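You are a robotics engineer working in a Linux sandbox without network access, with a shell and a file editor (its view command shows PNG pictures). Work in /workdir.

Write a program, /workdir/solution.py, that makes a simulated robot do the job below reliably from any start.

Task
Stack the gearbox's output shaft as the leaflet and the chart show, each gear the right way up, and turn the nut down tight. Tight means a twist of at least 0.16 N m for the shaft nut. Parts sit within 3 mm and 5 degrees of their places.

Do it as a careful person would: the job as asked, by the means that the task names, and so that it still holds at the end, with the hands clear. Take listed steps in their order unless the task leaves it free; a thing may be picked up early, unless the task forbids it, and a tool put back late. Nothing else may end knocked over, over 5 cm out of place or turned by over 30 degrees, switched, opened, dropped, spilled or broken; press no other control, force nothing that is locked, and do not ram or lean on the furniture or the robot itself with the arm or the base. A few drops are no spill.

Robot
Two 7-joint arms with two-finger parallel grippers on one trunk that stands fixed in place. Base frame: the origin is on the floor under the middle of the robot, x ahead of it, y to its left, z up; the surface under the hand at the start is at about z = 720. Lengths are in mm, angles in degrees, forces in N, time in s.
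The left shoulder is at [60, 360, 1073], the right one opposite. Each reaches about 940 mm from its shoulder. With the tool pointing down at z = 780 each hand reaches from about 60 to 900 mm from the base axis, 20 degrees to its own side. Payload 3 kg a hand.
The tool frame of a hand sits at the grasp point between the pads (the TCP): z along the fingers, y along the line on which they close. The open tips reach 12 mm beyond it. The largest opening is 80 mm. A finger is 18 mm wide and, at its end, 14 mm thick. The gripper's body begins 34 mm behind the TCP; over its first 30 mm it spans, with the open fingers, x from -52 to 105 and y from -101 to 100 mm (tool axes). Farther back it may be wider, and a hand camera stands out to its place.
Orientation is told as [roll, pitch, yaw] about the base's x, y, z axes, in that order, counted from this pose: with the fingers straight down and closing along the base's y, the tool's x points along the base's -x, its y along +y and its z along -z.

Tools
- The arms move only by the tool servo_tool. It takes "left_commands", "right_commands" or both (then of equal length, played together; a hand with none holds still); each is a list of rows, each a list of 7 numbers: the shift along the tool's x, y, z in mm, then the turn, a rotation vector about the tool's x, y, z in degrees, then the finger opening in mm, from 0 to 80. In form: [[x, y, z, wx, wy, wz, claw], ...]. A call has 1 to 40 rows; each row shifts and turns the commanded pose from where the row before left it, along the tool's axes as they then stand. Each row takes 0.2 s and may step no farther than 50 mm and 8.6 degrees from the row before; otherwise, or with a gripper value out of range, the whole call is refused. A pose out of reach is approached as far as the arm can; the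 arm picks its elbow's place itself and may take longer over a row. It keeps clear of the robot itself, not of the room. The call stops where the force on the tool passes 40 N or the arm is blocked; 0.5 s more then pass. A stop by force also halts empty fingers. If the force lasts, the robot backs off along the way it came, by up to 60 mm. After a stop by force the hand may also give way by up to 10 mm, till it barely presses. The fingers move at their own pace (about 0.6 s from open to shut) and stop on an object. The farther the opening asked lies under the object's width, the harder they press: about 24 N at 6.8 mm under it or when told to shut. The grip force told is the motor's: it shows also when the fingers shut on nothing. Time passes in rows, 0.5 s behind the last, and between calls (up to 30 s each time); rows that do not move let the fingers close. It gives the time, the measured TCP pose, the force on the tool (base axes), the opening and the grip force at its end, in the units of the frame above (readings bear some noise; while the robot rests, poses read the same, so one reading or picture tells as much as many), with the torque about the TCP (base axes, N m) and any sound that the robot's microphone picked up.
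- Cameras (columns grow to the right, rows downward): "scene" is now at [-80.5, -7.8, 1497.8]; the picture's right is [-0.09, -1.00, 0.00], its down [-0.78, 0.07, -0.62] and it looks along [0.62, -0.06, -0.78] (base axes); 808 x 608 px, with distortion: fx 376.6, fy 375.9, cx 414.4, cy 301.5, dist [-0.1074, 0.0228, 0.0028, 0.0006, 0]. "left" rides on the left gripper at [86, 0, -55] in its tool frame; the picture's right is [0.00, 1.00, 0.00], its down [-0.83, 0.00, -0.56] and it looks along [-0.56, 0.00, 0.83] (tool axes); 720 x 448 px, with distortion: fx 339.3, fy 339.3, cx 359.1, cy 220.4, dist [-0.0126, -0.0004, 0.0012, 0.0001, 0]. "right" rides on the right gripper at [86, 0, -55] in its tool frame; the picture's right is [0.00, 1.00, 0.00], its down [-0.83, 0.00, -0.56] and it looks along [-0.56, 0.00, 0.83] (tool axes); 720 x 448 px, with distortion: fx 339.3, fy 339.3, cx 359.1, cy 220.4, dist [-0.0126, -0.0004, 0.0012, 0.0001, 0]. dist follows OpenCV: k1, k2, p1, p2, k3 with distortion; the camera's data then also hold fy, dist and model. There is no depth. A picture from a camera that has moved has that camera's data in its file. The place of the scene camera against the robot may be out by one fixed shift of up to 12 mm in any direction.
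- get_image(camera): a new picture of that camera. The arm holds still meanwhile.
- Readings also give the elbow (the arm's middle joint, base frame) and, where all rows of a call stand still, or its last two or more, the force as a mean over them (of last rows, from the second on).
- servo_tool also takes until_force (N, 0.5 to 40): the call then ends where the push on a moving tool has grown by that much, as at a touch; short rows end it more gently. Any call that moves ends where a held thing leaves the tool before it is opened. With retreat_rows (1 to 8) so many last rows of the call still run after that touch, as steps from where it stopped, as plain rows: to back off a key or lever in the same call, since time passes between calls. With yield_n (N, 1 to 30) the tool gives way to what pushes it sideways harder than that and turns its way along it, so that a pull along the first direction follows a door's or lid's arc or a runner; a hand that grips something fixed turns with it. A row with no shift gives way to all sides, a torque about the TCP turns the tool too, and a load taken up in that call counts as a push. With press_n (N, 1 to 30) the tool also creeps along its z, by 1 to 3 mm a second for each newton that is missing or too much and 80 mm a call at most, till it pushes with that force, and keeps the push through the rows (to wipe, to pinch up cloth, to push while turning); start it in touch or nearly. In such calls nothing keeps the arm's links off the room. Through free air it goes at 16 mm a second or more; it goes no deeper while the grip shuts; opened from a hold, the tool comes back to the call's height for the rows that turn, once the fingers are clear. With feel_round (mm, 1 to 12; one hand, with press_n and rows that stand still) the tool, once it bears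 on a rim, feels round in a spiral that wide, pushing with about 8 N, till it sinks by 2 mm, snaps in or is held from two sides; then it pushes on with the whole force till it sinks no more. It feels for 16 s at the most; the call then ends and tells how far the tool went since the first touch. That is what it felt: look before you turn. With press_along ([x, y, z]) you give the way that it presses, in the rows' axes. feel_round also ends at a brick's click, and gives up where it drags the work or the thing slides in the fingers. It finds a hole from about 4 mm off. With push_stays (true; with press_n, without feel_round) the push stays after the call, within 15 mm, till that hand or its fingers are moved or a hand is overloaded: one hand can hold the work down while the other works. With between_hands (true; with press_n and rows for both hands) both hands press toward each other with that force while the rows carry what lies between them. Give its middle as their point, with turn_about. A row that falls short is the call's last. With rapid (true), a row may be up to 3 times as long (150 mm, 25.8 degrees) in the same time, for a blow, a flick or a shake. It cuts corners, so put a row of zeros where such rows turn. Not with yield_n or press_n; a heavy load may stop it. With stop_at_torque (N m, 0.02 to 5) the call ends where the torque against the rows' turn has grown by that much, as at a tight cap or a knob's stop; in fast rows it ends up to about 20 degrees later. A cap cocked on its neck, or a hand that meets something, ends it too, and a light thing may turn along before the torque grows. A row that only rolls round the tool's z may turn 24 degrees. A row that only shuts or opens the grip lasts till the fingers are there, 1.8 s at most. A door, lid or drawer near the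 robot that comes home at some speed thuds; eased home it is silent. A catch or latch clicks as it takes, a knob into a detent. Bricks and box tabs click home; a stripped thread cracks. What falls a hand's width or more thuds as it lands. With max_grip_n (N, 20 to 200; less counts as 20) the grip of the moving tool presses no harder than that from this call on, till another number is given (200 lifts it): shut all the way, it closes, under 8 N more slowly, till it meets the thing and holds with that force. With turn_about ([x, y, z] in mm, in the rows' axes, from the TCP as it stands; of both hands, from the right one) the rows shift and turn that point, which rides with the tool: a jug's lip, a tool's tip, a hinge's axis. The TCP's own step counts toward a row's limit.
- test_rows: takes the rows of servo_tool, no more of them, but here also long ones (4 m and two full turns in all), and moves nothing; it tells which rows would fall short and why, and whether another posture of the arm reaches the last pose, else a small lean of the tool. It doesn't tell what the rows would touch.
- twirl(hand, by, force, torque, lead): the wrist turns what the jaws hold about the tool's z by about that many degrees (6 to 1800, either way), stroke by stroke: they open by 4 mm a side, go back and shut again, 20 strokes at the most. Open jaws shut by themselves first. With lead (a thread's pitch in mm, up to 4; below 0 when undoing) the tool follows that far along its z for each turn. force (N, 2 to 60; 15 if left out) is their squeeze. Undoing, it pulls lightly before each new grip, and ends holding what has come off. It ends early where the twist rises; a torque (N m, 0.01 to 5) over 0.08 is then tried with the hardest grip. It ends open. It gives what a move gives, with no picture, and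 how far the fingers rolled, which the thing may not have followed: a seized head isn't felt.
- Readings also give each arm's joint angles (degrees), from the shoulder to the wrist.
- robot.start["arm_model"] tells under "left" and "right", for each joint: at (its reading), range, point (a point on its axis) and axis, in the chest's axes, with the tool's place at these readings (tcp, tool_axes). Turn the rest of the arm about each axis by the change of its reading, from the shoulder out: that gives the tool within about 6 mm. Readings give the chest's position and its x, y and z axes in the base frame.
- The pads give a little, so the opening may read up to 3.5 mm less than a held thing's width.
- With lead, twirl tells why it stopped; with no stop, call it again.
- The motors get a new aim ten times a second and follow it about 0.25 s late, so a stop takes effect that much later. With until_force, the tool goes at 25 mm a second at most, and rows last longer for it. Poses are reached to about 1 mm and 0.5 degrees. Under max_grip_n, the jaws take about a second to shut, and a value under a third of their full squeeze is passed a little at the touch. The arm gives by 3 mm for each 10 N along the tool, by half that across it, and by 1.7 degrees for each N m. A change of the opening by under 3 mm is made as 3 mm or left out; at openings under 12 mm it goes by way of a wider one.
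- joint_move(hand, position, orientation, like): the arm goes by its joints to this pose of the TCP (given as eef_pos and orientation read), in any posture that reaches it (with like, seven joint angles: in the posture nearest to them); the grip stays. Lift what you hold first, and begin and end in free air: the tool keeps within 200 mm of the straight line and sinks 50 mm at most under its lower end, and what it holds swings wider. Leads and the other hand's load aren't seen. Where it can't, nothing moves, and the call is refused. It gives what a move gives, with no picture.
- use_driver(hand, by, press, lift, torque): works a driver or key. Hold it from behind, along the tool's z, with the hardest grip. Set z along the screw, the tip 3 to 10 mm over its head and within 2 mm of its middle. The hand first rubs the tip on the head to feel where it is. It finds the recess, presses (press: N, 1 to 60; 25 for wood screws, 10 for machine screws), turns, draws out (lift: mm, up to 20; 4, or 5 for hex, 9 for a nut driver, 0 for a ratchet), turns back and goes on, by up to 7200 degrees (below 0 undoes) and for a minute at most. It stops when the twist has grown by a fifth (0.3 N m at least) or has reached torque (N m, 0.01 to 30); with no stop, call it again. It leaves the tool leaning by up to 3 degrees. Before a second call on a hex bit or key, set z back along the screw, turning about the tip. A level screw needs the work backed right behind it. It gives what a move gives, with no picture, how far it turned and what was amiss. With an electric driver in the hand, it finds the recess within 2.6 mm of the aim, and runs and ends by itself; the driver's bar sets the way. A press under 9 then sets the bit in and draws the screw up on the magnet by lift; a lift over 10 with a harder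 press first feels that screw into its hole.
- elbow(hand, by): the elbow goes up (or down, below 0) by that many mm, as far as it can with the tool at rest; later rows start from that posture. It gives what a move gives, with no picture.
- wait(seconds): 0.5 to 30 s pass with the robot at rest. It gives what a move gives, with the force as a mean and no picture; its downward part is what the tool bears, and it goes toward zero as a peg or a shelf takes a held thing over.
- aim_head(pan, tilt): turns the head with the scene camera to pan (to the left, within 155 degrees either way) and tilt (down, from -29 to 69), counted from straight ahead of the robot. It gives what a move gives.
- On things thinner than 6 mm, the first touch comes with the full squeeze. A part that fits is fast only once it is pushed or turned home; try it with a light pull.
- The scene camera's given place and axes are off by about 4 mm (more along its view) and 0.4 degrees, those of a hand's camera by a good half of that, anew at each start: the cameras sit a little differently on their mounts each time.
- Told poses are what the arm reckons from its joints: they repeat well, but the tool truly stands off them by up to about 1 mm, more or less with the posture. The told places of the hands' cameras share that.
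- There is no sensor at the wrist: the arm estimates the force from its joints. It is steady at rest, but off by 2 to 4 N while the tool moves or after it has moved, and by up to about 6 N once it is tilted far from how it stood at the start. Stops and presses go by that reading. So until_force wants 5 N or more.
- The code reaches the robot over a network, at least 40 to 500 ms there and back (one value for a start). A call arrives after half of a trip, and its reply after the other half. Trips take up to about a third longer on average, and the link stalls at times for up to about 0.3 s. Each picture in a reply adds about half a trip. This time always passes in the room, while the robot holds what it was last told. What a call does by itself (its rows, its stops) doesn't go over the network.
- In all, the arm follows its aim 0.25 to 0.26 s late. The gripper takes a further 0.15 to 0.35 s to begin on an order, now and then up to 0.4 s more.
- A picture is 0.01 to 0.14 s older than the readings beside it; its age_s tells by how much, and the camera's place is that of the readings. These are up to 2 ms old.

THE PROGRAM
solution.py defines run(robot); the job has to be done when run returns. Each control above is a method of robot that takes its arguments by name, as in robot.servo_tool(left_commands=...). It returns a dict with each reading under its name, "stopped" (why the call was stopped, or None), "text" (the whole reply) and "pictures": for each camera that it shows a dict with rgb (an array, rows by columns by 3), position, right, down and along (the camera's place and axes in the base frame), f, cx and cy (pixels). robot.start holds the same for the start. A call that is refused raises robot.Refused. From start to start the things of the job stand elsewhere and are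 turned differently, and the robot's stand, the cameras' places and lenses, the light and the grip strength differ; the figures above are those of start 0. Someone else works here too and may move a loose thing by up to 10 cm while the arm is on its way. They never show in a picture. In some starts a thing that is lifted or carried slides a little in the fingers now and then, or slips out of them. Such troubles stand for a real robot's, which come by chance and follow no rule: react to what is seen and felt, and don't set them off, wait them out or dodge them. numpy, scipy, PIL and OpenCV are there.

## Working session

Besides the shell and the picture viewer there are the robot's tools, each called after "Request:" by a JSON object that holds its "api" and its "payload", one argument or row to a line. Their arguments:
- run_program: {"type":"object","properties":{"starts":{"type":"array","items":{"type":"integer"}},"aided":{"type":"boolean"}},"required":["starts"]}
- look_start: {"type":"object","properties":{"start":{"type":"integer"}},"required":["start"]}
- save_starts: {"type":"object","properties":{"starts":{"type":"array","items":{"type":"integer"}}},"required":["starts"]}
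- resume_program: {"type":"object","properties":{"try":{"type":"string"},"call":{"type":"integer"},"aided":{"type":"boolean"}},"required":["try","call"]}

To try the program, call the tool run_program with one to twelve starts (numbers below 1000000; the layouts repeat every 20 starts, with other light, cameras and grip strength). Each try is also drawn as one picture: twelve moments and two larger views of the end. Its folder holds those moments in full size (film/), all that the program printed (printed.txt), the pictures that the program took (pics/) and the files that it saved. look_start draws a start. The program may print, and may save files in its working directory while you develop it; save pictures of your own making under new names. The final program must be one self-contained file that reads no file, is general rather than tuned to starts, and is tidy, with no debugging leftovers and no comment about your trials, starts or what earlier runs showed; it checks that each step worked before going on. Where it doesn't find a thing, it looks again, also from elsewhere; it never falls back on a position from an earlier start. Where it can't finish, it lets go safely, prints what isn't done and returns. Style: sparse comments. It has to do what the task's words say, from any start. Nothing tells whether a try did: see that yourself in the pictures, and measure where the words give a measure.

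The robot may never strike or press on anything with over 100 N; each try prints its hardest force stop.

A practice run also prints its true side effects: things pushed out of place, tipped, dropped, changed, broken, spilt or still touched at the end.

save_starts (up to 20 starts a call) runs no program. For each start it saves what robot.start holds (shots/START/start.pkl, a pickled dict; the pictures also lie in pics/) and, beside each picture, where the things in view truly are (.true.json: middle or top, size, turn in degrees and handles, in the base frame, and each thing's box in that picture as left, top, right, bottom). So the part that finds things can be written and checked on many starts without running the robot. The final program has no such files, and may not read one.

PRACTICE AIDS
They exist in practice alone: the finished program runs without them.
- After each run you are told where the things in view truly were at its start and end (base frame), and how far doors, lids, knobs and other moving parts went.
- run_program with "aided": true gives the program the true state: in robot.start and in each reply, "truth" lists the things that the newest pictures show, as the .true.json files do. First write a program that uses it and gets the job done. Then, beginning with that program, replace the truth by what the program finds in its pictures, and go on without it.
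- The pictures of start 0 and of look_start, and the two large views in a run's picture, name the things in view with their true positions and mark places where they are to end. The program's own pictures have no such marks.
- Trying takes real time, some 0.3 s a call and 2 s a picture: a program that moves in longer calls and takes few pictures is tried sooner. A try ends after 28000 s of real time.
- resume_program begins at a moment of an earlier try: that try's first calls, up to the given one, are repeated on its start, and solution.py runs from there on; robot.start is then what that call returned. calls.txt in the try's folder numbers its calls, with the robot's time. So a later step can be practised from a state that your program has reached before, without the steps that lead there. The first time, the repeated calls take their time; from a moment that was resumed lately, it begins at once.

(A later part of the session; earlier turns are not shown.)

View /workdir/v/a.png

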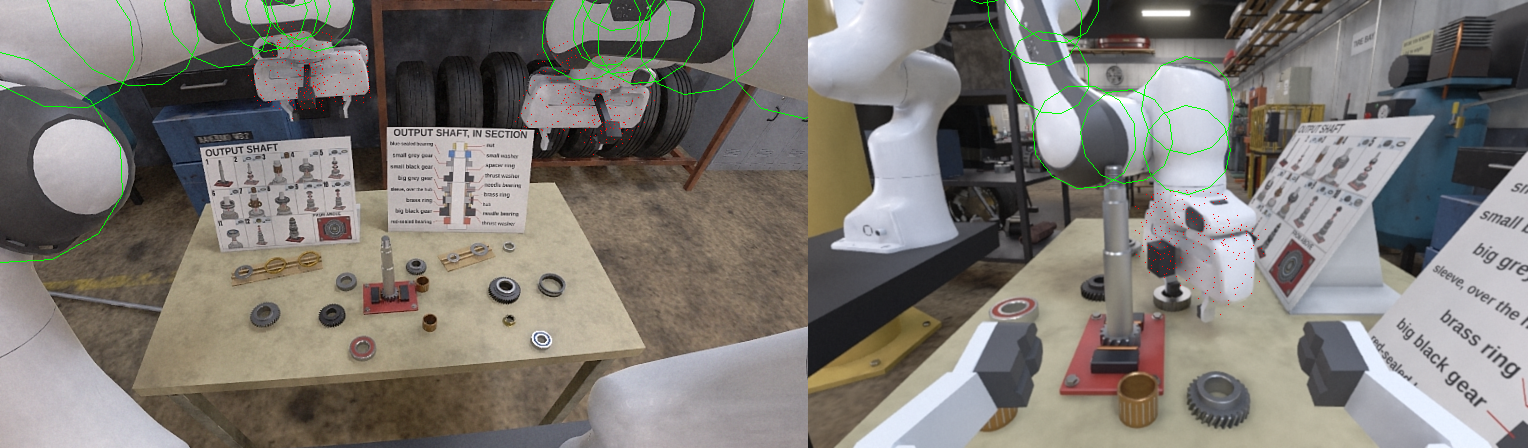

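```bash
cd /workdir && W=190 dev/lg 016 22 | awk -F'[][ ]' '$2>=580 && $2<=630' | grep -v 'stock\|colour'; W=190 dev/lg 016 21 | awk -F'[][ ]' '$2>=144 && $2<=166' | grep scan; awk '$2>=286 && $2<=296' runs/016_start21/calls.txt; for s in 20 21 22 24; do dev/lg 016 $s 'scan' | awk '{printf "%s/%s/%s ", $(NF-2), $(NF-1), $NF}' | sed 's/\(\.[0-9]\)[0-9]/\1/g'; echo; done; grep -h ' hold' runs/016_start2[04]/log.txt | tr -s ' ' | cut -d' ' -f4- | awk 'NF>9' | head -20
```

```text
[586 v89] hold [-0.53 0.03 -0.18] [0.47 -0.29] [0.36 0.36 0.35 0.22 0.15]
[591 v89] lowered None [0.19 0.28 119.37] [2. -1.4 -2.8]
[591 v90] hold [0. 0. 0.] [0.47 -0.29] [0.33]
[594 v91] scan [0.27 0.14] 82 [-2. 0.23 5.8] 4.50 3.60 4.73
[594 v91] SEAT second gear False [(second gea, [0.0, -0.0], 70.5, 4), (needle bea, [0.0, -0.0], 65.5, 2)]
[596 v91] side right 0.78 [-0. 75. -60.] [9. 54. 15. 86. 63. 78. 44.]
[604 v92] scan [0.39 0.38] 145 [0.6 -0.54 4.02] 4.27 0.94 1.90
[604 v92] SIDE second gear True [(second gea, [0.0, -0.0], 70.5, 4), (needle bea, [0.0, -0.0], 65.5, 2)]
[612 v92] nudged 61.6 [-0.7 -2.5 6.2] [(second gea, [0.0, -0.0], 70.5, 4), (needle bea, [0.0, -0.0], 65.5, 1)]
[616 v93] scan [0.39 0.15] 152 [-0.24 -0.23 24.78] 23.43 8.35 11.85
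[616 v93] SIDE second gear False [(second gea, [2.0, -2.0], 88.5, 11), (needle bea, [0.0, -0.0], 64.5, 0)]
[624 v93] nudged 26.1 [6.9 2.4 -0.3] [(needle bea, [0.0, -0.0], 64.5, 0), (second gea, [1.0, 1.0], 64.5, 0)]
[627 v94] scan [0.41 0.42] 172 [0.91 0.43 1.2] 1.40 0.99 1.26
[627 v94] SIDE second gear True [(needle bea, [0.0, -0.0], 64.5, 0), (second gea, [1.0, 1.0], 64.5, 0)]
[146 v28] scan [0.49 0.45] 148 [0.42 0.18 5.53] 5.22 1.16 22.71
[153 v29] scan [0.47 0.47] 144 [0.08 -0.8 0.07] 0.37 0.82 1.69
[165 v30] scan [0.48 0.47] 144 [0.14 -0.82 1.02] 1.28 0.56 2.40
218 286.1 s joint_move
219 287.7 s servo_tool
220 287.8 s get_image
221 289.4 s servo_tool
222 290.5 s servo_tool
223 291.3 s servo_tool
224 292.1 s servo_tool
225 294.8 s servo_tool
226 295.6 s servo_tool
78.0/35.6/1.4 79.5/32.0/1.5 1.2/1.1/0.6 -0.2/1.3/1.1 -0.9/0.4/1.0 1.1/0.6/2.3 1.2/0.4/2.0 1.3/0.4/1.0 7.7/7.0/9.3 9.6/3.5/9.9 0.3/0.8/1.0 1.9/0.7/1.8 0.9/0.0/0.9 1.8/0.6/0.6 2.0/0.3/1.1 1.8/0.3/1.1 0.8/0.2/0.2 1.2/0.2/0.0 0.7/0.3/0.1 0.7/0.0/0.1 
79.6/35.1/2.4 79.6/33.3/2.5 0.4/1.0/1.0 5.2/1.1/22.7 0.3/0.8/1.6 1.2/0.5/2.4 -1.3/0.7/1.8 1.8/0.3/1.8 0.5/0.3/1.0 0.8/0.4/0.4 -0.4/0.4/1.5 1.9/0.5/2.0 1.0/0.7/2.1 0.8/1.1/1.0 0.8/0.4/0.9 2.0/0.6/1.0 0.5/0.3/0.4 0.0/0.4/0.3 0.1/0.2/0.1 1.0/0.3/0.1 
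78.2/33.3/0.6 77.7/32.9/0.4 0.5/1.0/1.0 -1.5/1.2/1.1 -1.9/0.5/1.6 2.1/1.0/1.8 2.0/0.7/0.6 1.1/0.2/0.1 0.0/0.4/0.7 3.0/1.6/2.0 -1.4/0.1/2.0 4.5/3.6/4.7 4.2/0.9/1.9 23.4/8.3/11.8 1.4/0.9/1.2 2.5/0.0/0.7 2.0/0.6/1.0 1.2/0.3/0.2 0.1/0.5/0.5 0.6/0.2/0.1 0.7/0.1/0.2 
78.0/34.5/1.8 78.3/33.1/1.6 1.2/1.0/1.4 -0.6/0.9/0.2 -0.4/0.0/0.7 2.0/0.3/1.3 -1.0/0.6/0.8 1.3/0.4/1.4 0.5/1.2/2.2 -0.1/0.6/1.0 -0.0/0.5/0.4 0.0/0.9/1.3 1.3/0.5/0.9 0.8/0.5/1.2 0.5/0.2/0.2 0.5/0.0/0.1 0.3/0.1/0.2 1.0/0.4/0.6 
[ 0.85 0.71 -0.88] [ 0.33 -0.15] [0.51 0.51 0.42 0.17 0.19]
[ 0.55 0.21 -0.86] [0.19 0.19] [0.59 0.59 0.32 0.23 0.22]
[ 0.18 0.58 -0.91] [-0.04 -0.42] [0.47 0.47 0.46 0.26 0.27]
[-0.55 -0.12 -0.28] [0.54 0.07] [0.49 0.27 0.48 0.19 0.15]
[ 0.42 -0.04 -0.92] [ 0.44 -0.22] [0.51 0.49 0.33 0.23 0.19]
[ 0.55 0.17 -0.93] [ 0.11 -0.25] [0.45 0.44 0.44 0.2 0.15]
[ 0.57 0.16 -0.98] [0.13 0.24] [0.53 0.27 0.29 0.2 0.16]
[ 0.6 0.07 -0.78] [0.15 0.2 ] [0.5 0.48 0.32 0.24 0.2 ]
[ 0.89 -0.11 -0.93] [0.14 0.07] [0.46 0.46 0.46 0.26 0.23]
[-0.62 -0.3 -0.11] [0.82 0.06] [0.33 0.31 0.33 0.17 0.15]
[ 0.53 -0.36 -0.98] [0.32 0.11] [0.5 0.45 0.49 0.21 0.2 ]
[-1.48 0.19 0.22] [1.07 0.08] [0.28 0.28 0.28 0.18 0.16]
[ 0.36 0.44 -0.41] [ 0.02 -0.18] [0.48 0.48 0.29 0.18 0.2 ]
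[-0.42 0.54 -0.69] [ 0.73 -0.3 ] [0.43 0.42 0.42 0.19 0.17]
[ 0.16 0.06 -0.8 ] [0.23 0.12] [0.57 0.56 0.55 0.17 0.24]
[ 0.21 0.28 -0.53] [ 0.53 -0.21] [0.48 0.45 0.46 0.31 0.16]
[ 0.61 0.6 -0.56] [-0.48 -0.1 ] [0.46 0.46 0.45 0.27 0.28]
[ 0.86 0.25 -0.48] [ 0.27 -0.26] [0.57 0.57 0.44 0.17 0.19]
[ 0.06 -0.24 -0.69] [0.11 0.32] [0.57 0.51 0.57 0.28 0.2 ]
[ 0.18 -0.56 -0.56] [0.26 0.42] [0.43 0.42 0.41 0.27 0.21]
```

```bash
cd /workdir && wc -l src/*.py && cat src/a_core.py src/b_vision.py
```

```text
  111 src/a_core.py
  182 src/b_vision.py
   53 src/c_parts.py
  261 src/d_find.py
  206 src/e_arm.py
  546 src/f_job.py
 1359 total
"""Stacks the gearbox's output shaft and tightens its nut. Units: mm, degrees, N."""
from collections import namedtuple
from copy import copy
from itertools import product

import cv2
import numpy as np
from scipy.ndimage import gaussian_filter1d, maximum_filter, maximum_filter1d
from scipy.optimize import least_squares, linear_sum_assignment
from scipy.spatial.transform import Rotation as Rot

HANDS = ('left', 'right')
SIDE = {'left': 1, 'right': -1}
DOWN = np.diag([-1., 1., -1.])
UP = np.array([0., 0., 1.])
TABLE = 720.
TORQUE = 0.22


class Trouble(Exception):
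    """A step did not work out."""


def attitude(yaw=0., pitch=0., roll=0.):
    return Rot.from_euler('xyz', [roll, pitch, yaw], degrees=True).as_matrix() @ DOWN


def turn(vector):
    return Rot.from_rotvec(np.radians(vector)).as_matrix()


def unit(v):
    return v / np.maximum(np.linalg.norm(v, axis=-1, keepdims=True), 1e-9)


def at(xy, z):
    return np.array([xy[0], xy[1], z], float)


def gap(a, b):
    return float(np.hypot(a[0] - b[0], a[1] - b[1]))


def angle(a, b):
    return float(np.degrees(np.arccos(np.clip(unit(a) @ unit(b), -1, 1))))


def tipped(axis, start=UP):
    """The shortest turn that brings start onto this axis."""
    return turn(unit(np.cross(start, axis) + [1e-7, 0, 0]) * angle(start, axis))


def circle(centre, radius):
    a = np.arange(12) * np.pi / 6
    return centre + radius * np.c_[np.cos(a), np.sin(a), 0 * a]


class Kinematics:
    """Forward and inverse kinematics of one arm, for many postures at once."""

    def __init__(self, model, chest, side):
        self.side = side
        self.zero = np.array(model['at'], float)
        self.limits = np.array(model['range'], float)
        self.points = np.array(model['point']) + chest
        self.axes = unit(np.array(model['axis'], float))
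        self.tcp = np.array(model['tcp']) + chest
        self.tool = Rot.from_matrix(np.array(model['tool_axes']).T).as_matrix()
        self.cross = np.array([np.cross(np.eye(3), a) for a in self.axes])

    def forward(self, q):
        a = np.radians(np.atleast_2d(q) - self.zero)[:, :, None, None]
        R, t = np.tile(np.eye(3), (len(a), 1, 1)), np.zeros((len(a), 3))
        points, axes = [], []
        for i, K in enumerate(self.cross):
            points.append(R @ self.points[i] + t)
            axes.append(R @ self.axes[i])
            R = R @ (np.eye(3) + np.sin(a[:, i]) * K + (1 - np.cos(a[:, i])) * (K @ K))
            t = points[-1] - R @ self.points[i]
        return R @ self.tcp + t, R @ self.tool, np.stack(points, 1), np.stack(axes, 1)

    def inverse(self, p, R, seeds, rounds=50):
        """Gives the postures, whether each reaches, and how far each is from a singular one."""
        q = np.atleast_2d(seeds).astype(float)
        for _ in range(rounds):
            t, Q, points, axes = self.forward(q)
            error = np.c_[(p - t) / 300, Rot.from_matrix(R @ Q.transpose(0, 2, 1)).as_rotvec()]
            Jt = np.concatenate([np.cross(axes, t[:, None] - points) / 300, axes], 2)
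            J = Jt.transpose(0, 2, 1)
            step = (Jt @ np.linalg.solve(J @ Jt + 1e-3 * np.eye(6), error[..., None]))[..., 0]
            step /= np.maximum(1, abs(step).max(1, keepdims=True) / 0.35)
            q = np.clip(q + np.degrees(step), self.limits[:, 0] + 4, self.limits[:, 1] - 4)
        return q, np.linalg.norm(error, axis=1) < 2e-3, np.linalg.svd(J, compute_uv=False)[:, -1]

    def balls(self, q):
        """Spheres that cover the wrist, the forearm and the elbow."""
        t, R, points, axes = self.forward(q)
        wrist, z = points[:, 5], R[:, :, 2]
        out = unit(np.cross(z, np.cross(t - wrist, z)))
        inward = self.side * np.cross(z, out)
        back = axes[:, 4] * np.sign(((points[:, 3] - wrist) * axes[:, 4]).sum(1))[:, None]
        centres = [wrist, wrist + 80 * inward, wrist + 85 * inward + 80 * back, wrist + 60 * inward + 160 * back,
                   wrist + 220 * back, wrist + 300 * back, points[:, 3],
                   wrist + 85 * out - 35 * z, wrist + 85 * out + 15 * z]
        return np.stack(centres, 1), np.array([60., 56, 42, 52, 62, 62, 85, 54, 52])

    def upright(self, p, yaw=0.):
        """A guess at the elbow-up posture over p."""
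        bearing = np.degrees(np.arctan2(p[1] - self.points[0, 1], p[0] - self.points[0, 0]))
        roll = (self.side * (yaw - bearing) + 225) % 360 - 225
        return np.array([-self.side * bearing, 15, 0, 110, 0, 55, roll])


def edge_strength(across, lengthwise):
    strength = across ** 3 / (across ** 2 + 9 * lengthwise ** 2 + 4)
    return strength / (strength + 16)


class View:
    """A picture with its camera, placed in any frame."""

    def __init__(self, picture, eye=None, axes=None):
        self.lens = picture
        self.rgb = picture['rgb'].astype(np.float32)
        self.tone = cv2.GaussianBlur(self.rgb * 130 / np.median(self.rgb), (0, 0), 0.6)
        self.eye = np.array(picture['position'], float) if eye is None else eye
        self.axes = np.array([picture['right'], picture['down'], picture['along']], float) if axes is None else axes
        self.free = np.ones(self.rgb.shape[:2], np.uint8)
        self.free[:2] = self.free[-2:] = self.free[:, :2] = self.free[:, -2:] = 0

    def tuned(self, part):
        """The same view; for a brass part, with edges of hue rather than of brightness."""
        view = copy(self)
        if part.metal == 'brass':
            hue = np.log(self.tone + 10)
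            view.tone = np.dstack([110 * (hue - hue.mean(2, keepdims=True)), 0.2 * self.tone.mean(2)])
        return view

    def project(self, points):
        c = (points - self.eye) @ self.axes.T
        depth = np.maximum(c[..., 2], 1e-3)
        x, y = np.clip(c[..., 0] / depth, -2, 2), np.clip(c[..., 1] / depth, -2, 2)
        k1, k2, p1, p2, k3 = self.lens['dist']
        r2 = x * x + y * y
        g = 1 + r2 * (k1 + r2 * (k2 + r2 * k3))
        u = self.lens['f'] * (x * g + 2 * p1 * x * y + p2 * (r2 + 2 * x * x)) + self.lens['cx']
        v = self.lens['fy'] * (y * g + p1 * (r2 + 2 * y * y) + 2 * p2 * x * y) + self.lens['cy']
        return np.stack([u, v], -1)

    def mask(self, points):
        cv2.fillConvexPoly(self.free, cv2.convexHull(np.rint(self.project(points)).astype(np.int32)), 0)

    def sees(self, points):
        uv = np.rint(self.project(points)).astype(int)
        h, w = self.free.shape
        return self.free[np.clip(uv[..., 1], 0, h - 1), np.clip(uv[..., 0], 0, w - 1)] > 0

    def colours(self, grid):
        return cv2.remap(self.rgb, self.project(grid).astype(np.float32), None, cv2.INTER_LINEAR)

    def tints(self, grid):
        """How far each grid point's colour belongs to each material."""
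        ratio = np.log((cv2.GaussianBlur(self.colours(grid), (0, 0), 0.6) + 4) / (self.table + 4))
        tint = ratio[..., ::2] - ratio[..., 1:2]
        far = np.stack([((tint - t) ** 2).sum(-1) for t in TINTS.values()])
        like = np.exp((far.min(0) - far) / 0.012)
        return dict(zip(TINTS, (like / like.sum(0)).astype(np.float32)))

    def edges(self, points, tangents, offsets):
        """Edge strength (0 to 1) across each model point at these pixel offsets, and the normals."""
        uv = self.project(points)
        along = unit(self.project(points + 0.1 * tangents) - uv)
        normal = along[:, ::-1] * [1, -1]
        line = uv[:, None] + offsets[:, None] * normal[:, None]

        def tone(a, n):
            where = line + (a * along + n * normal)[:, None]
            return cv2.remap(self.tone, where.astype(np.float32), None, cv2.INTER_CUBIC, borderMode=cv2.BORDER_REPLICATE)

        a, b, c, d = tone(-1, -0.6), tone(-1, 0.6), tone(1, -0.6), tone(1, 0.6)
        return edge_strength(np.linalg.norm(b + d - a - c, axis=2) / 2.4, np.linalg.norm(c + d - a - b, axis=2) / 4), normal

    def edge_maps(self, slack):
        """For twelve directions in the picture, the strength of such edges within so many pixels."""
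        gx, gy = cv2.Sobel(self.tone, -1, 1, 0, scale=1 / 8), cv2.Sobel(self.tone, -1, 0, 1, scale=1 / 8)
        slopes = [np.linalg.norm(gx * np.cos(a) + gy * np.sin(a), axis=2) for a in np.arange(12) * np.pi / 12]
        maps = [maximum_filter(edge_strength(slopes[i - 6], slopes[i]), int(1.5 * slack) | 1) for i in range(12)]
        return np.array([cv2.GaussianBlur(m, (0, 0), 0.6 * slack) for m in maps], np.float32)


class Shape:
    """A solid of revolution: (r, z) corners of its outside and of its bore, bottom up, and printed circles."""

    def __init__(self, outer, inner, marks=(), rough=()):
        self.outer, self.inner = np.array(outer, float), np.array(inner, float)
        self.radius, self.height = self.outer[:, 0].max(), self.outer[-1, 1]
        self.bore, self.marks = self.inner[:, 0].min(), marks
        self.circles = [(r, z, 0.4 if r in rough else 1.) for r, z in [*outer, *inner, *marks] if r > 0]

    def lowest(self, axis):
        """The height of the lowest point over the foot, with the shape lying along this axis."""
        return (self.outer @ [-np.hypot(*axis[:2]), axis[2]]).min()

    def solid(self, r, z):
        inside = (r > np.interp(z, *self.inner.T[::-1]) + 0.03) & (r < np.interp(z, *self.outer.T[::-1]) - 0.03)
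        return inside & (z < self.height)

    def trace(self, points, eye, step):
        """Heights through the shape from the top down, and for each ray its share and radius there."""
        z = np.arange(self.height - 0.1, self.outer[0, 1], -step)
        ray = eye - points
        t = (z - points[:, 2:]) / ray[:, 2:]
        return z, t, np.hypot(points[:, :1] + t * ray[:, :1], points[:, 1:2] + t * ray[:, 1:2])

    def hides(self, points, eye):
        z, t, r = self.trace(points, eye, 0.4)
        return (self.solid(r, z) & (t > 0) & (t < 1)).any(1)

    def render(self, points, eye):
        """For the rays through these points: whether they hit, whether on an upper face, and at what radius."""
        z, _, r = self.trace(points, eye, 1.)
        solid = self.solid(r, z)
        first = solid.argmax(1)
        r = r[np.arange(len(r)), first]
        return solid.any(1), ~self.solid(r, z[first] + 1.2), r

    def outline(self, eye, spacing):
        """Points, tangents and weights of the edges that show from eye, in the shape's frame."""
        facing, far = np.arctan2(eye[1], eye[0]), np.hypot(eye[0], eye[1])
        rows = []
        for r, z, weight in self.circles:
            n = int(2 * np.pi * r / spacing) + 1
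            a = facing + (np.arange(n) + 0.5) * 2 * np.pi / n
            rows.append(np.stack(np.broadcast_arrays(r * np.cos(a), r * np.sin(a), z, -np.sin(a), np.cos(a), 0, weight), 1))
        for (r, z0), (r1, z1) in zip(self.outer, self.outer[1:]):
            if r == r1 and far > 1.5 * r:
                steep = far / np.linalg.norm(eye)
                for a in facing + np.array([-1, 1]) * np.arccos(r / far):
                    rows += [[[r * np.cos(a), r * np.sin(a), z, 0, 0, 1, 1]]
                             for z in np.arange(z0 + 1, z1 - 0.5, spacing / steep)]
        rows = np.concatenate(rows)
        rows = rows[~self.hides(rows[:, :3], eye)]
        return rows[:, :3], rows[:, 3:6], rows[:, 6]


Fit = namedtuple('Fit', 'foot axis score evidence')


def fit(view, shape, foot, span, axis=UP, hidden=None, passes=2, pixels=4):
    """Matches a shape's edges to the picture within span (x, y, z in mm, tilts in degrees) of a pose."""
    rng = np.random.default_rng(0)
    span = np.r_[span, 0, 0, 0][:5].astype(float)
    lever = shape.height * (1 + axis[2]) / 2
    for stage in range(passes):
        R = tipped(axis)
        eye = R.T @ (view.eye - foot)
        pixel = np.linalg.norm(eye - lever * UP) / view.lens['f']
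        local, tangents, weights = shape.outline(eye, pixels * pixel)
        points, tangents = foot + local @ R.T, tangents @ R.T
        shown = view.sees(points) if hidden is None else view.sees(points) & ~hidden(points)
        if shown.sum() < 10:
            return Fit(foot, axis, 0., 0.)
        points, tangents, weights = points[shown], tangents[shown], weights[shown]
        pivot = foot + lever * axis
        moves = [*np.eye(3), *(np.cross(np.radians(a), points - pivot) for a in R.T[:2])]
        uv = view.project(points)
        flow = np.stack([(view.project(points + 0.1 * m) - uv) * 10 for m in moves])
        reach = int(min(70, (np.linalg.norm(flow, axis=2).max(1) * span).sum() + 4))
        table, normal = view.edges(points, tangents, np.arange(-reach, reach + 0.1, 0.5))
        J = 2 * (flow * normal).sum(2)
        scale = 2 / np.maximum(np.sqrt((J ** 2).mean(1)), 1e-6) * (span > 0)
        rows = np.arange(len(points)) * table.shape[1]

        def rate(steps, values):
            s = np.clip(steps @ J + 2 * reach, 0, 4 * reach - 1e-3)
            i = s.astype(int)
            return (values[rows + i] * (1 - s + i) + values[rows + i + 1] * (s - i)) @ weights / weights.sum()

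        cells = np.prod(np.maximum(1, span / np.maximum(scale, 1e-6)))
        steps = rng.uniform(-1, 1, (int(np.clip(2 * cells, 100, 4000)), 5)) * span
        steps[0] = 0
        loose = np.linalg.inv(np.linalg.cholesky(J @ J.T / (4 * len(points)) + np.diag(4 / np.maximum(span, 1e-4) ** 2)))
        for blur, keep in ((3, 24), (2, 12), (1.2, 6), (0.6, 3), (0.25, 1), (0.1, 1), (0.04, 1))[2 if stage else 0:]:
            values = (gaussian_filter1d(maximum_filter1d(table, int(2 * blur) | 1), blur) if blur > 1 else table).ravel()
            steps = steps[np.argsort(-rate(steps, values))[:keep]]
            near = steps[:, None] + rng.normal(0, 0.5 * blur, (keep, 8 * int((span > 0).sum()), 5)) @ loose
            steps = np.clip(np.r_[steps, near.reshape(-1, 5)], -span, span)
        scores = rate(steps, table.ravel())
        step = steps[scores.argmax()]
        axis = turn(R[:, :2] @ step[3:]) @ axis
        foot = pivot + step[:3] - lever * axis
        span = np.minimum(span, 4 * scale)
    return Fit(foot, axis, float(scores.max()), float((scores.max() - 0.14) * weights.sum() * pixels * pixel))
```

```bash
cd /workdir && cat src/c_parts.py src/d_find.py
```

```text
def wall(r, height, chamfer=0.5):
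    """A cylinder's side with chamfered ends."""
    return [(r - chamfer, 0), (r, abs(chamfer)), (r, height - abs(chamfer)), (r - chamfer, height)]


def bore(r, height, chamfer=1.):
    return wall(r + 0.3, height, -chamfer)


def gear(steps, boss, hole, height, marks=()):
    outer = [*steps, (boss, steps[-1][1]), (boss, height - 0.5), (boss - 0.5, height)]
    return Shape(outer, bore(hole, height, 0.85), marks, rough=[r for r, _ in steps if r > boss])


# Log red/green and blue/green ratios, counted from the table's.
TINTS = {'table': (0, 0), 'board': (0.13, -0.17), 'steel': (-0.06, 0.2), 'brass': (0.17, -0.45),
         'copper': (0.34, -0.34), 'red': (0.5, 0.13), 'blue': (-0.28, 0.46)}

# width: between the pads; grip: TCP height over the foot; rest: height of the foot on a ribbed board;
# shade: brightness of a gear's face against its boss; under: width, grip and offset when taken upside down
Part = namedtuple('Part', 'shape width grip rest metal seal shade under', defaults=(0, 'steel', None, None, None))
PARTS = {
    'large bearing': Part(Shape(wall(31, 16), bore(15, 16), [(19.55, 16), (26.9, 16)]), 62, 15, seal='red'),
    'thrust washer': Part(Shape(wall(26, 4), bore(15, 4, 0.8)), 52, 7, 13),
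    'needle bearing': Part(Shape(wall(18, 29), bore(15, 29)), 36, 26, metal='brass'),
    'first gear': Part(gear([(40, 0), (40, 18), (30, 18), (30, 21.7)], 25, 18, 29, [(18.3, 21.1)]), 50, 34,
                       shade=0.56, under=(24, 26, 27.5)),
    'brass ring': Part(Shape(wall(29.5, 7.2), bore(25, 7.2, 1.1)), 59, 7.5, 13.4, 'brass'),
    'hub': Part(Shape([(27.8, 0.4), (27.5, 16)], bore(15, 16)), 56, 15),
    'sleeve': Part(Shape([(35, 0), (35, 6), (33, 6), (33, 14), (35, 14), (35, 20)],
                         [(29.3, 2), (28.3, 3), (28.3, 17), (29.3, 18), (31.5, 18), (31.5, 20)]), 70, 15),
    'second gear': Part(gear([(25, 0), (25, 8), (30, 8), (30, 11), (36, 11), (36, 22.2)], 25, 18, 29), 50, 35,
                        shade=0.94, under=(50, 34, 0)),
    'third gear': Part(gear([(32, 0), (32, 13)], 22, 13, 21), 44, 26.5, under=(63, 22, 0)),
    'spacer': Part(Shape(wall(18, 12), bore(13, 12)), 36, 14.5),
    'fourth gear': Part(gear([(27, 0), (27, 12)], 20, 13, 20), 40, 25.5, under=(53, 22, 0)),
    'small bearing': Part(Shape(wall(25, 14), bore(11, 14), [(15.6, 14), (20.9, 14)]), 50, 14.5, seal='blue'),
    'nut washer': Part(Shape(wall(18, 3), bore(9.1, 3, 0.7)), 36, 8, 13),
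    'nut': Part(Shape([(16.6, 0), (14, 2.5), (14, 13)], [(9.1, 0), (9.1, 1.9), (9.1, 13)],
                      [(10.1, 13), (12.9, 13)], rough=[14]), 28, 17, metal='brass', under=(31, 18, 0)),
}
SHAFT = Shape([(15, 0), (15, 93.9), (13, 96), (13, 147.8), (11, 149.9), (11, 161.9), (9, 163.8), (9, 182.3), (7.8, 184.3)],
              [(0, 0), (0, 184.3)])
SHOULDER = TABLE + 28
TIP = SHOULDER + SHAFT.height

# The leaflet's order, with each part's seat over the shaft's shoulder.
STACK = [('large bearing', 0), ('thrust washer', 16), ('needle bearing', 20), ('first gear', 20), ('brass ring', 41.5),
         ('hub', 49), ('sleeve', 46.5), ('brass ring', 65), ('needle bearing', 65), ('second gear', 65),
         ('thrust washer', 94), ('third gear', 98), ('spacer', 119), ('fourth gear', 131), ('small bearing', 151),
         ('nut washer', 165), ('nut', 168)]


def level_grid(centre, half, step, z):
    xs, ys = (c + np.arange(-h, h + 1e-6, step) for c, h in zip(centre, half))
    return np.stack([*np.meshgrid(xs, ys, indexing='ij'), np.full((len(xs), len(ys)), float(z))], -1)


def find_plate(view):
    """The middle of the red plate that bears the shaft."""
    grid = level_grid((540, 0), (260, 400), 2, TABLE + 8)
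    r, g, b = view.colours(grid).transpose(2, 0, 1)
    red = ((r > 1.5 * g) & (b > 0.7 * g) & (r > 50)).astype(np.float32)
    cover = cv2.GaussianBlur(cv2.blur(red, (65, 51)), (0, 0), 2)
    return grid[np.unravel_index(cover.argmax(), cover.shape)][:2] if cover.max() > 0.15 else None


def round_spots(views, centre, half, count):
    """The places on the table that are most clearly ringed by edges."""
    step = 1.5
    grid = level_grid(centre, half, step, TABLE + 17)
    x, y = np.meshgrid(*[np.arange(-24, 25)] * 2)
    r = np.maximum(np.hypot(x, y), 1)
    ring = ((r > 5) & (r < 24)) / r ** 3
    heat = np.zeros(grid.shape[:2], np.float32)
    for view in views:
        flat = cv2.remap(view.tone, view.project(grid).astype(np.float32), None, cv2.INTER_LINEAR)
        gx, gy = cv2.Sobel(flat, -1, 1, 0, scale=1 / 8), cv2.Sobel(flat, -1, 0, 1, scale=1 / 8)
        xx, yy, xy = (gx * gx).sum(2), (gy * gy).sum(2), (gx * gy).sum(2)
        share = view.sees(grid) / (xx + yy + 100)
        votes = cv2.filter2D((xx - yy) * share, -1, ring * (x * x - y * y)) + cv2.filter2D(4 * xy * share, -1, ring * x * y)
        heat = np.maximum(heat, cv2.GaussianBlur(votes, (0, 0), 1.5))
    i, j = np.nonzero((heat == maximum_filter(heat, 33)) & (heat > 6))
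    return [grid[i[k], j[k], :2] for k in np.argsort(-heat[i, j])[:count]]


def match_colours(view, part, spot):
    """Slides the part's expected colours over the picture: the area that agrees, and the place."""
    step, level = 1.5, TABLE + 17
    grid = level_grid(spot, (72, 72), step, level)
    tints, seen = view.tints(grid), view.sees(grid)
    tints['brass'] += tints['copper'] + (0.3 if part.rest else 0.8) * tints['board']
    n = int((part.shape.radius + 8) / step)
    origin = at(spot, TABLE + part.rest)
    hit, upper, r = part.shape.render(grid[48 - n:49 + n, 48 - n:49 + n].reshape(-1, 3) - origin, view.eye - origin)
    paint = {part.metal: hit & (upper | (part.metal != 'steel'))}
    if part.seal:
        paint[part.seal] = hit & upper & (r > part.shape.marks[0][0]) & (r < part.shape.marks[1][0])
        paint[part.metal] &= ~paint[part.seal]
    elif part is PARTS['nut']:
        paint[part.metal] &= r > 13.5
    window = slice(48 - n - 14, 49 + n + 14)
    agree = sum(cv2.matchTemplate(((2 * tints[m] - 1) * seen)[window, window],
                                  mask.reshape(2 * n + 1, -1).astype(np.float32), cv2.TM_CCORR) for m, mask in paint.items())
    shift = np.array(np.unravel_index(agree.argmax(), agree.shape)) - 14
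    return agree.max() * step ** 2, spot + step * shift


def best_views(views, spot):
    rim = circle(at(spot, TABLE + 17), 35)
    views = sorted(views, key=lambda v: np.linalg.norm(v.eye - rim.mean(0)) - 600 * v.sees(rim).mean())[:2]
    return views[:1] + [v for v in views[1:] if v.sees(rim).mean() > 0.8]


def rate_spot(views, spot):
    """For each kind of part, how well it suits this spot and where its middle would be."""
    views, rated = best_views(views, spot), {}
    for name, part in PARTS.items():
        marks = []
        for view in views:
            area, place = match_colours(view, part, spot)
            found = fit(view, part.shape, at(place, TABLE + part.rest), [3, 3], passes=1, pixels=2.5)
            merit = np.sqrt(max(area + 300, 0)) * max(found.score - 0.14, 0)
            if part.shade:
                rings = np.array([circle(found.foot + 21 * UP, 31), circle(found.foot + 29 * UP, 22)])
                face, boss = np.median(view.colours(rings).sum(2), 1) + 1
                merit *= np.exp(-(np.log(face / boss / part.shade) / 0.5) ** 2)
            marks.append((merit, *found.foot[:2]))
        merit, *place = np.mean(marks, 0)
        rated[name] = merit, np.array(place)
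    return rated


def changed_spots(before, after, centre):
    """The places where something lies that did not lie there before."""
    grid = level_grid(centre, (330, 750), 2, TABLE + 12)
    change, weight = 0, 1e-12
    for old, new in zip(before, after):
        a, b = (np.log((view.colours(grid) + 8) / (view.table + 8)) for view in (old, new))
        tints = new.tints(grid)
        near = (old.sees(grid) & new.sees(grid)) * (400 / np.linalg.norm(grid - new.eye, axis=2)) ** 6
        differs = np.linalg.norm(cv2.GaussianBlur(a - b, (0, 0), 1), axis=2) > 0.16
        change, weight = change + near * differs * (1 - tints['table'] - tints['board']), weight + near
    heat = cv2.GaussianBlur(change / weight, (0, 0), 8)
    i, j = np.nonzero((heat == maximum_filter(heat, 21)) & (heat > 0.04))
    return [grid[i[k], j[k]] for k in np.argsort(-heat[i, j])]


def find_pose(view, part, spot, reach):
    """The likeliest poses of a part that lies any way up and shows within reach of this spot."""
    shape, ray = part.shape, unit(view.eye - spot)
    maps = view.edge_maps(1.3 * view.lens['f'] / np.linalg.norm(view.eye - spot))
    maps = ((maps - 0.12) * view.free).ravel()
    h, w = view.free.shape
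    shifts = level_grid((0, 0), (reach, reach), 1.5, 0).reshape(-1, 3)
    slide = np.rint(view.project(spot + shifts) - view.project(spot)).astype(int) @ [1, w]
    axes = [turn([0, 0, yaw]) @ turn([0, tilt, 0]) @ UP for tilt in range(0, 181 if part.under else 91, 10)
            for yaw in np.linspace(0, 360, int(30 * np.sin(np.radians(tilt))) + 1, endpoint=False)]
    guesses = []
    for axis in axes:
        R, to_foot = tipped(axis), -shape.height / 2 * axis
        local, tangents, weights = shape.outline(R.T @ (view.eye - spot - to_foot), 4)
        best = []
        for lift in range(0, 31 if abs(axis[2]) > 0.75 else 13, 6):
            foot = spot + to_foot + ray * (TABLE + lift - shape.lowest(axis) - spot[2] - to_foot[2]) / ray[2]
            uv = view.project(foot + local @ R.T)
            du, dv = (view.project(foot + (local + 0.1 * tangents) @ R.T) - uv).T
            cells = np.rint(np.arctan2(dv, du) * 12 / np.pi).astype(int) % 12 * h * w + np.rint(uv).astype(int) @ [1, w]
            votes = maps.take(slide[:, None] + cells, mode='clip') @ weights
            best.append((votes.max(), foot + shifts[votes.argmax()], axis))
        guesses.append(max(best, key=lambda guess: guess[0]))
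    guesses.sort(key=lambda guess: (abs(guess[2][2]) < 0.999, -guess[0]))
    return [fit(view, shape, foot, [3, 3, 4, 7, 7], axis, pixels=2.5) for _, foot, axis in guesses[:14]]


def rib_yaw(view, spot):
    """The hand's yaw that closes across the ribs of the board under this spot, or None with no board."""
    grid = level_grid(spot, (45, 45), 1, TABLE + 8)
    board = view.tints(grid)['board'] * cv2.erode(view.sees(grid).astype(np.uint8), np.ones((5, 5)))
    if board.sum() < 900:
        return None
    grey = cv2.GaussianBlur(view.colours(grid).mean(2), (0, 0), 0.8)
    slope = cv2.Sobel(grey, -1, 0, 1) + 1j * cv2.Sobel(grey, -1, 1, 0)
    weight = board * abs(slope) ** 2 / (abs(slope) ** 2 + 900)
    votes = np.bincount((np.rint(np.angle(slope, deg=True)) % 180).astype(int).ravel(), weight.ravel(), 180)
    return gaussian_filter1d(votes, 3, mode='wrap').argmax() + 90.


def flat_yaw(view, foot):
    """A yaw of the hand that closes on the nut's flats."""
    def score(yaw):
        a = np.radians(yaw + 30 + 60 * np.repeat(np.arange(6), 8))
        out, along = np.c_[np.cos(a), np.sin(a), 0 * a], np.c_[-np.sin(a), np.cos(a), 0 * a]
        rim = foot + 13.4 * out + np.tile([-7, -6, -5, -4, 4, 5, 6, 7], 6)[:, None] * along
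        front = out @ unit(view.eye - foot) > -0.1
        points, tangents = np.r_[rim + 12.6 * UP, rim[front] + 2.5 * UP], np.r_[along, along[front]]
        return view.edges(points, tangents, np.array([-0.5, 0, 0.5]))[0].mean()
    return float(gaussian_filter1d([score(yaw) for yaw in range(60)], 2, mode='wrap').argmax())


class Loose(namedtuple('Loose', 'name foot axis ribs flats', defaults=(UP, None, 0.))):
    """A part on the table, with the yaws that close across its board's ribs and on its flats."""

    @property
    def part(self):
        return PARTS[self.name]

    @property
    def middle(self):
        return self.foot + self.part.shape.height / 2 * self.axis

    @property
    def fallen(self):
        return self.axis[2] < 1 or (self.ribs is None and self.foot[2] > TABLE)

    @property
    def handle(self):
        """The part as the hand takes it, with the width, grip and offset for that."""
        if self.part.under and self.axis[2] < -0.35:
            return self.flipped(), *self.part.under
        return self, self.part.width, self.part.grip, 0

    def flipped(self):
        return self._replace(foot=2 * self.middle - self.foot, axis=-self.axis)


def describe(view, name, place):
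    """A part that stands upright at this place."""
    part, foot = PARTS[name], at(place, TABLE)
    if name == 'nut':
        return Loose(name, foot, flats=flat_yaw(view, fit(view, part.shape, foot, [3, 3]).foot))
    ribs = rib_yaw(view, place) if part.rest else None
    if ribs is not None:
        return Loose(name, foot + part.rest * UP, ribs=ribs)
    if part.rest:
        ray = view.eye - foot
        foot = fit(view, part.shape, at(foot - ray * part.rest / (ray[2] - part.rest), TABLE), [5, 5]).foot
    return Loose(name, foot)


def recognise(views, name, spot, reach):
    """The evidence for a part that may have fallen near this spot, and how it lies."""
    shape, rated = PARTS[name].shape, []
    for found in find_pose(views[0], PARTS[name], spot, reach):
        checks = [found] + [fit(view, shape, found.foot, [2, 2, 2, 3, 3], found.axis, passes=1, pixels=2.5) for view in views[1:]]
        tilt, lift = angle(found.axis, UP), found.foot[2] + shape.lowest(found.axis) - TABLE
        rated.append((np.mean([check.evidence for check in checks]) * (1.15 if min(tilt, 180 - tilt) < 5 else 1), tilt, lift, found))
    evidence, tilt, lift, found = max(rated, key=lambda r: r[0])
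    thing = Loose(name, found.foot, found.axis)
    if tilt < 5:
        upright = describe(views[0], name, found.foot[:2])
        if abs(TABLE + lift - upright.foot[2]) < 4:
            return evidence, upright._replace(foot=at(found.foot, upright.foot[2]))
    return evidence, thing if tilt < 90 or thing.part.under else thing.flipped()


def colour_shows_through(view, part, found, hidden):
    """Whether a seal or brass shows where a plain steel part should cover it."""
    shape = part.shape
    top = np.array([circle(shape.height * UP, r) for r in np.arange(shape.inner[-1, 0], shape.outer[-1, 0], 0.5)])
    top = found.foot + top @ tipped(found.axis).T
    tints, shown = view.tints(top), view.sees(top) & ~hidden(top.reshape(-1, 3)).reshape(len(top), -1)
    coloured = ((1 - tints['steel'] - tints['table']) * shown).sum(1) / np.maximum(shown.sum(1), 3)
    log('colour', coloured.max())
    return part.metal == 'steel' and not part.seal and coloured.max() > 0.4


def refit(view, thing):
    found = fit(view, thing.part.shape, thing.foot, [4, 4, 4, 6, 6], thing.axis, passes=3)
    return thing._replace(foot=found.foot, axis=found.axis)


def grasps(thing):
    """Ways to take a thing: the tool's pose and a cost."""
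    (name, foot, axis, ribs, flats), width, grip, offset = thing.handle
    for yaw in range(0, 360, 10 if ribs is not None else 60 if name == 'nut' and not thing.fallen else 15):
        height, cost = max(grip, 13.5), 0
        if ribs is not None:
            along, across = abs(np.sin(np.radians(yaw))), abs(np.cos(np.radians(yaw)))
            if width / 2 * across - 9 * along > 12.5:
                height, cost = grip, 2 * along
            elif across < 0.25:
                cost = 4.5 + across
            else:
                continue
        for pitch in (0, -13, 13, -26, 26, -39, 39, 52, 70, 90):
            R = tipped(axis) @ attitude(yaw + (ribs or flats), pitch)
            lean, corner = angle(R[:, 2], -UP), 12 * (np.cos(np.radians(pitch)) - 1) + 9 * abs(np.sin(np.radians(pitch)))
            back = max(thing.part.shape.radius - 31, 0) * (pitch > 60)
            if lean < 55 and abs(R[2, 1]) < 0.35:
                yield (foot + (height + corner) * axis + offset * R[:, 1] - back * R[:, 2], R,
                       cost + 6 * (pitch != 0) + (abs(pitch) + lean) / 12 + 8 * abs(R[2, 1]))


def follow(p, R, old, new):
    """A tool pose, carried along with a thing."""
    Q = tipped(new.axis, old.axis) @ turn([0, 0, (new.flats - old.flats + 30) % 60 - 30])
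    return new.middle + Q @ (p - old.middle), Q @ R


def stand_foot(views, centre):
    """For each y, the x at which the leaflet's or the chart's stand begins."""
    grid = level_grid(centre + [250, 0], (150, 700), 2, TABLE)
    seen = np.array([v.sees(grid) for v in views])
    other = np.array([1 - t['table'] - t['board'] - t['brass'] for t in (v.tints(grid) for v in views)])
    paper = ((other * seen).sum(0) > 0.55 * seen.sum(0) - 0.01).astype(np.uint8)
    paper = cv2.morphologyEx(paper, cv2.MORPH_CLOSE, np.ones((3, 3)))
    x, y = np.mgrid[-8:9, -30:31]
    paper = np.any([cv2.morphologyEx(paper, cv2.MORPH_OPEN, (abs(x - slope * y) < 1.2).astype(np.uint8))
                    for slope in np.arange(-0.2, 0.21, 0.04)], 0)
    paper[-1] = True
    return grid[0, :, 1], -maximum_filter1d(-grid[paper.argmax(0), 0, 0], 15) - 4
```

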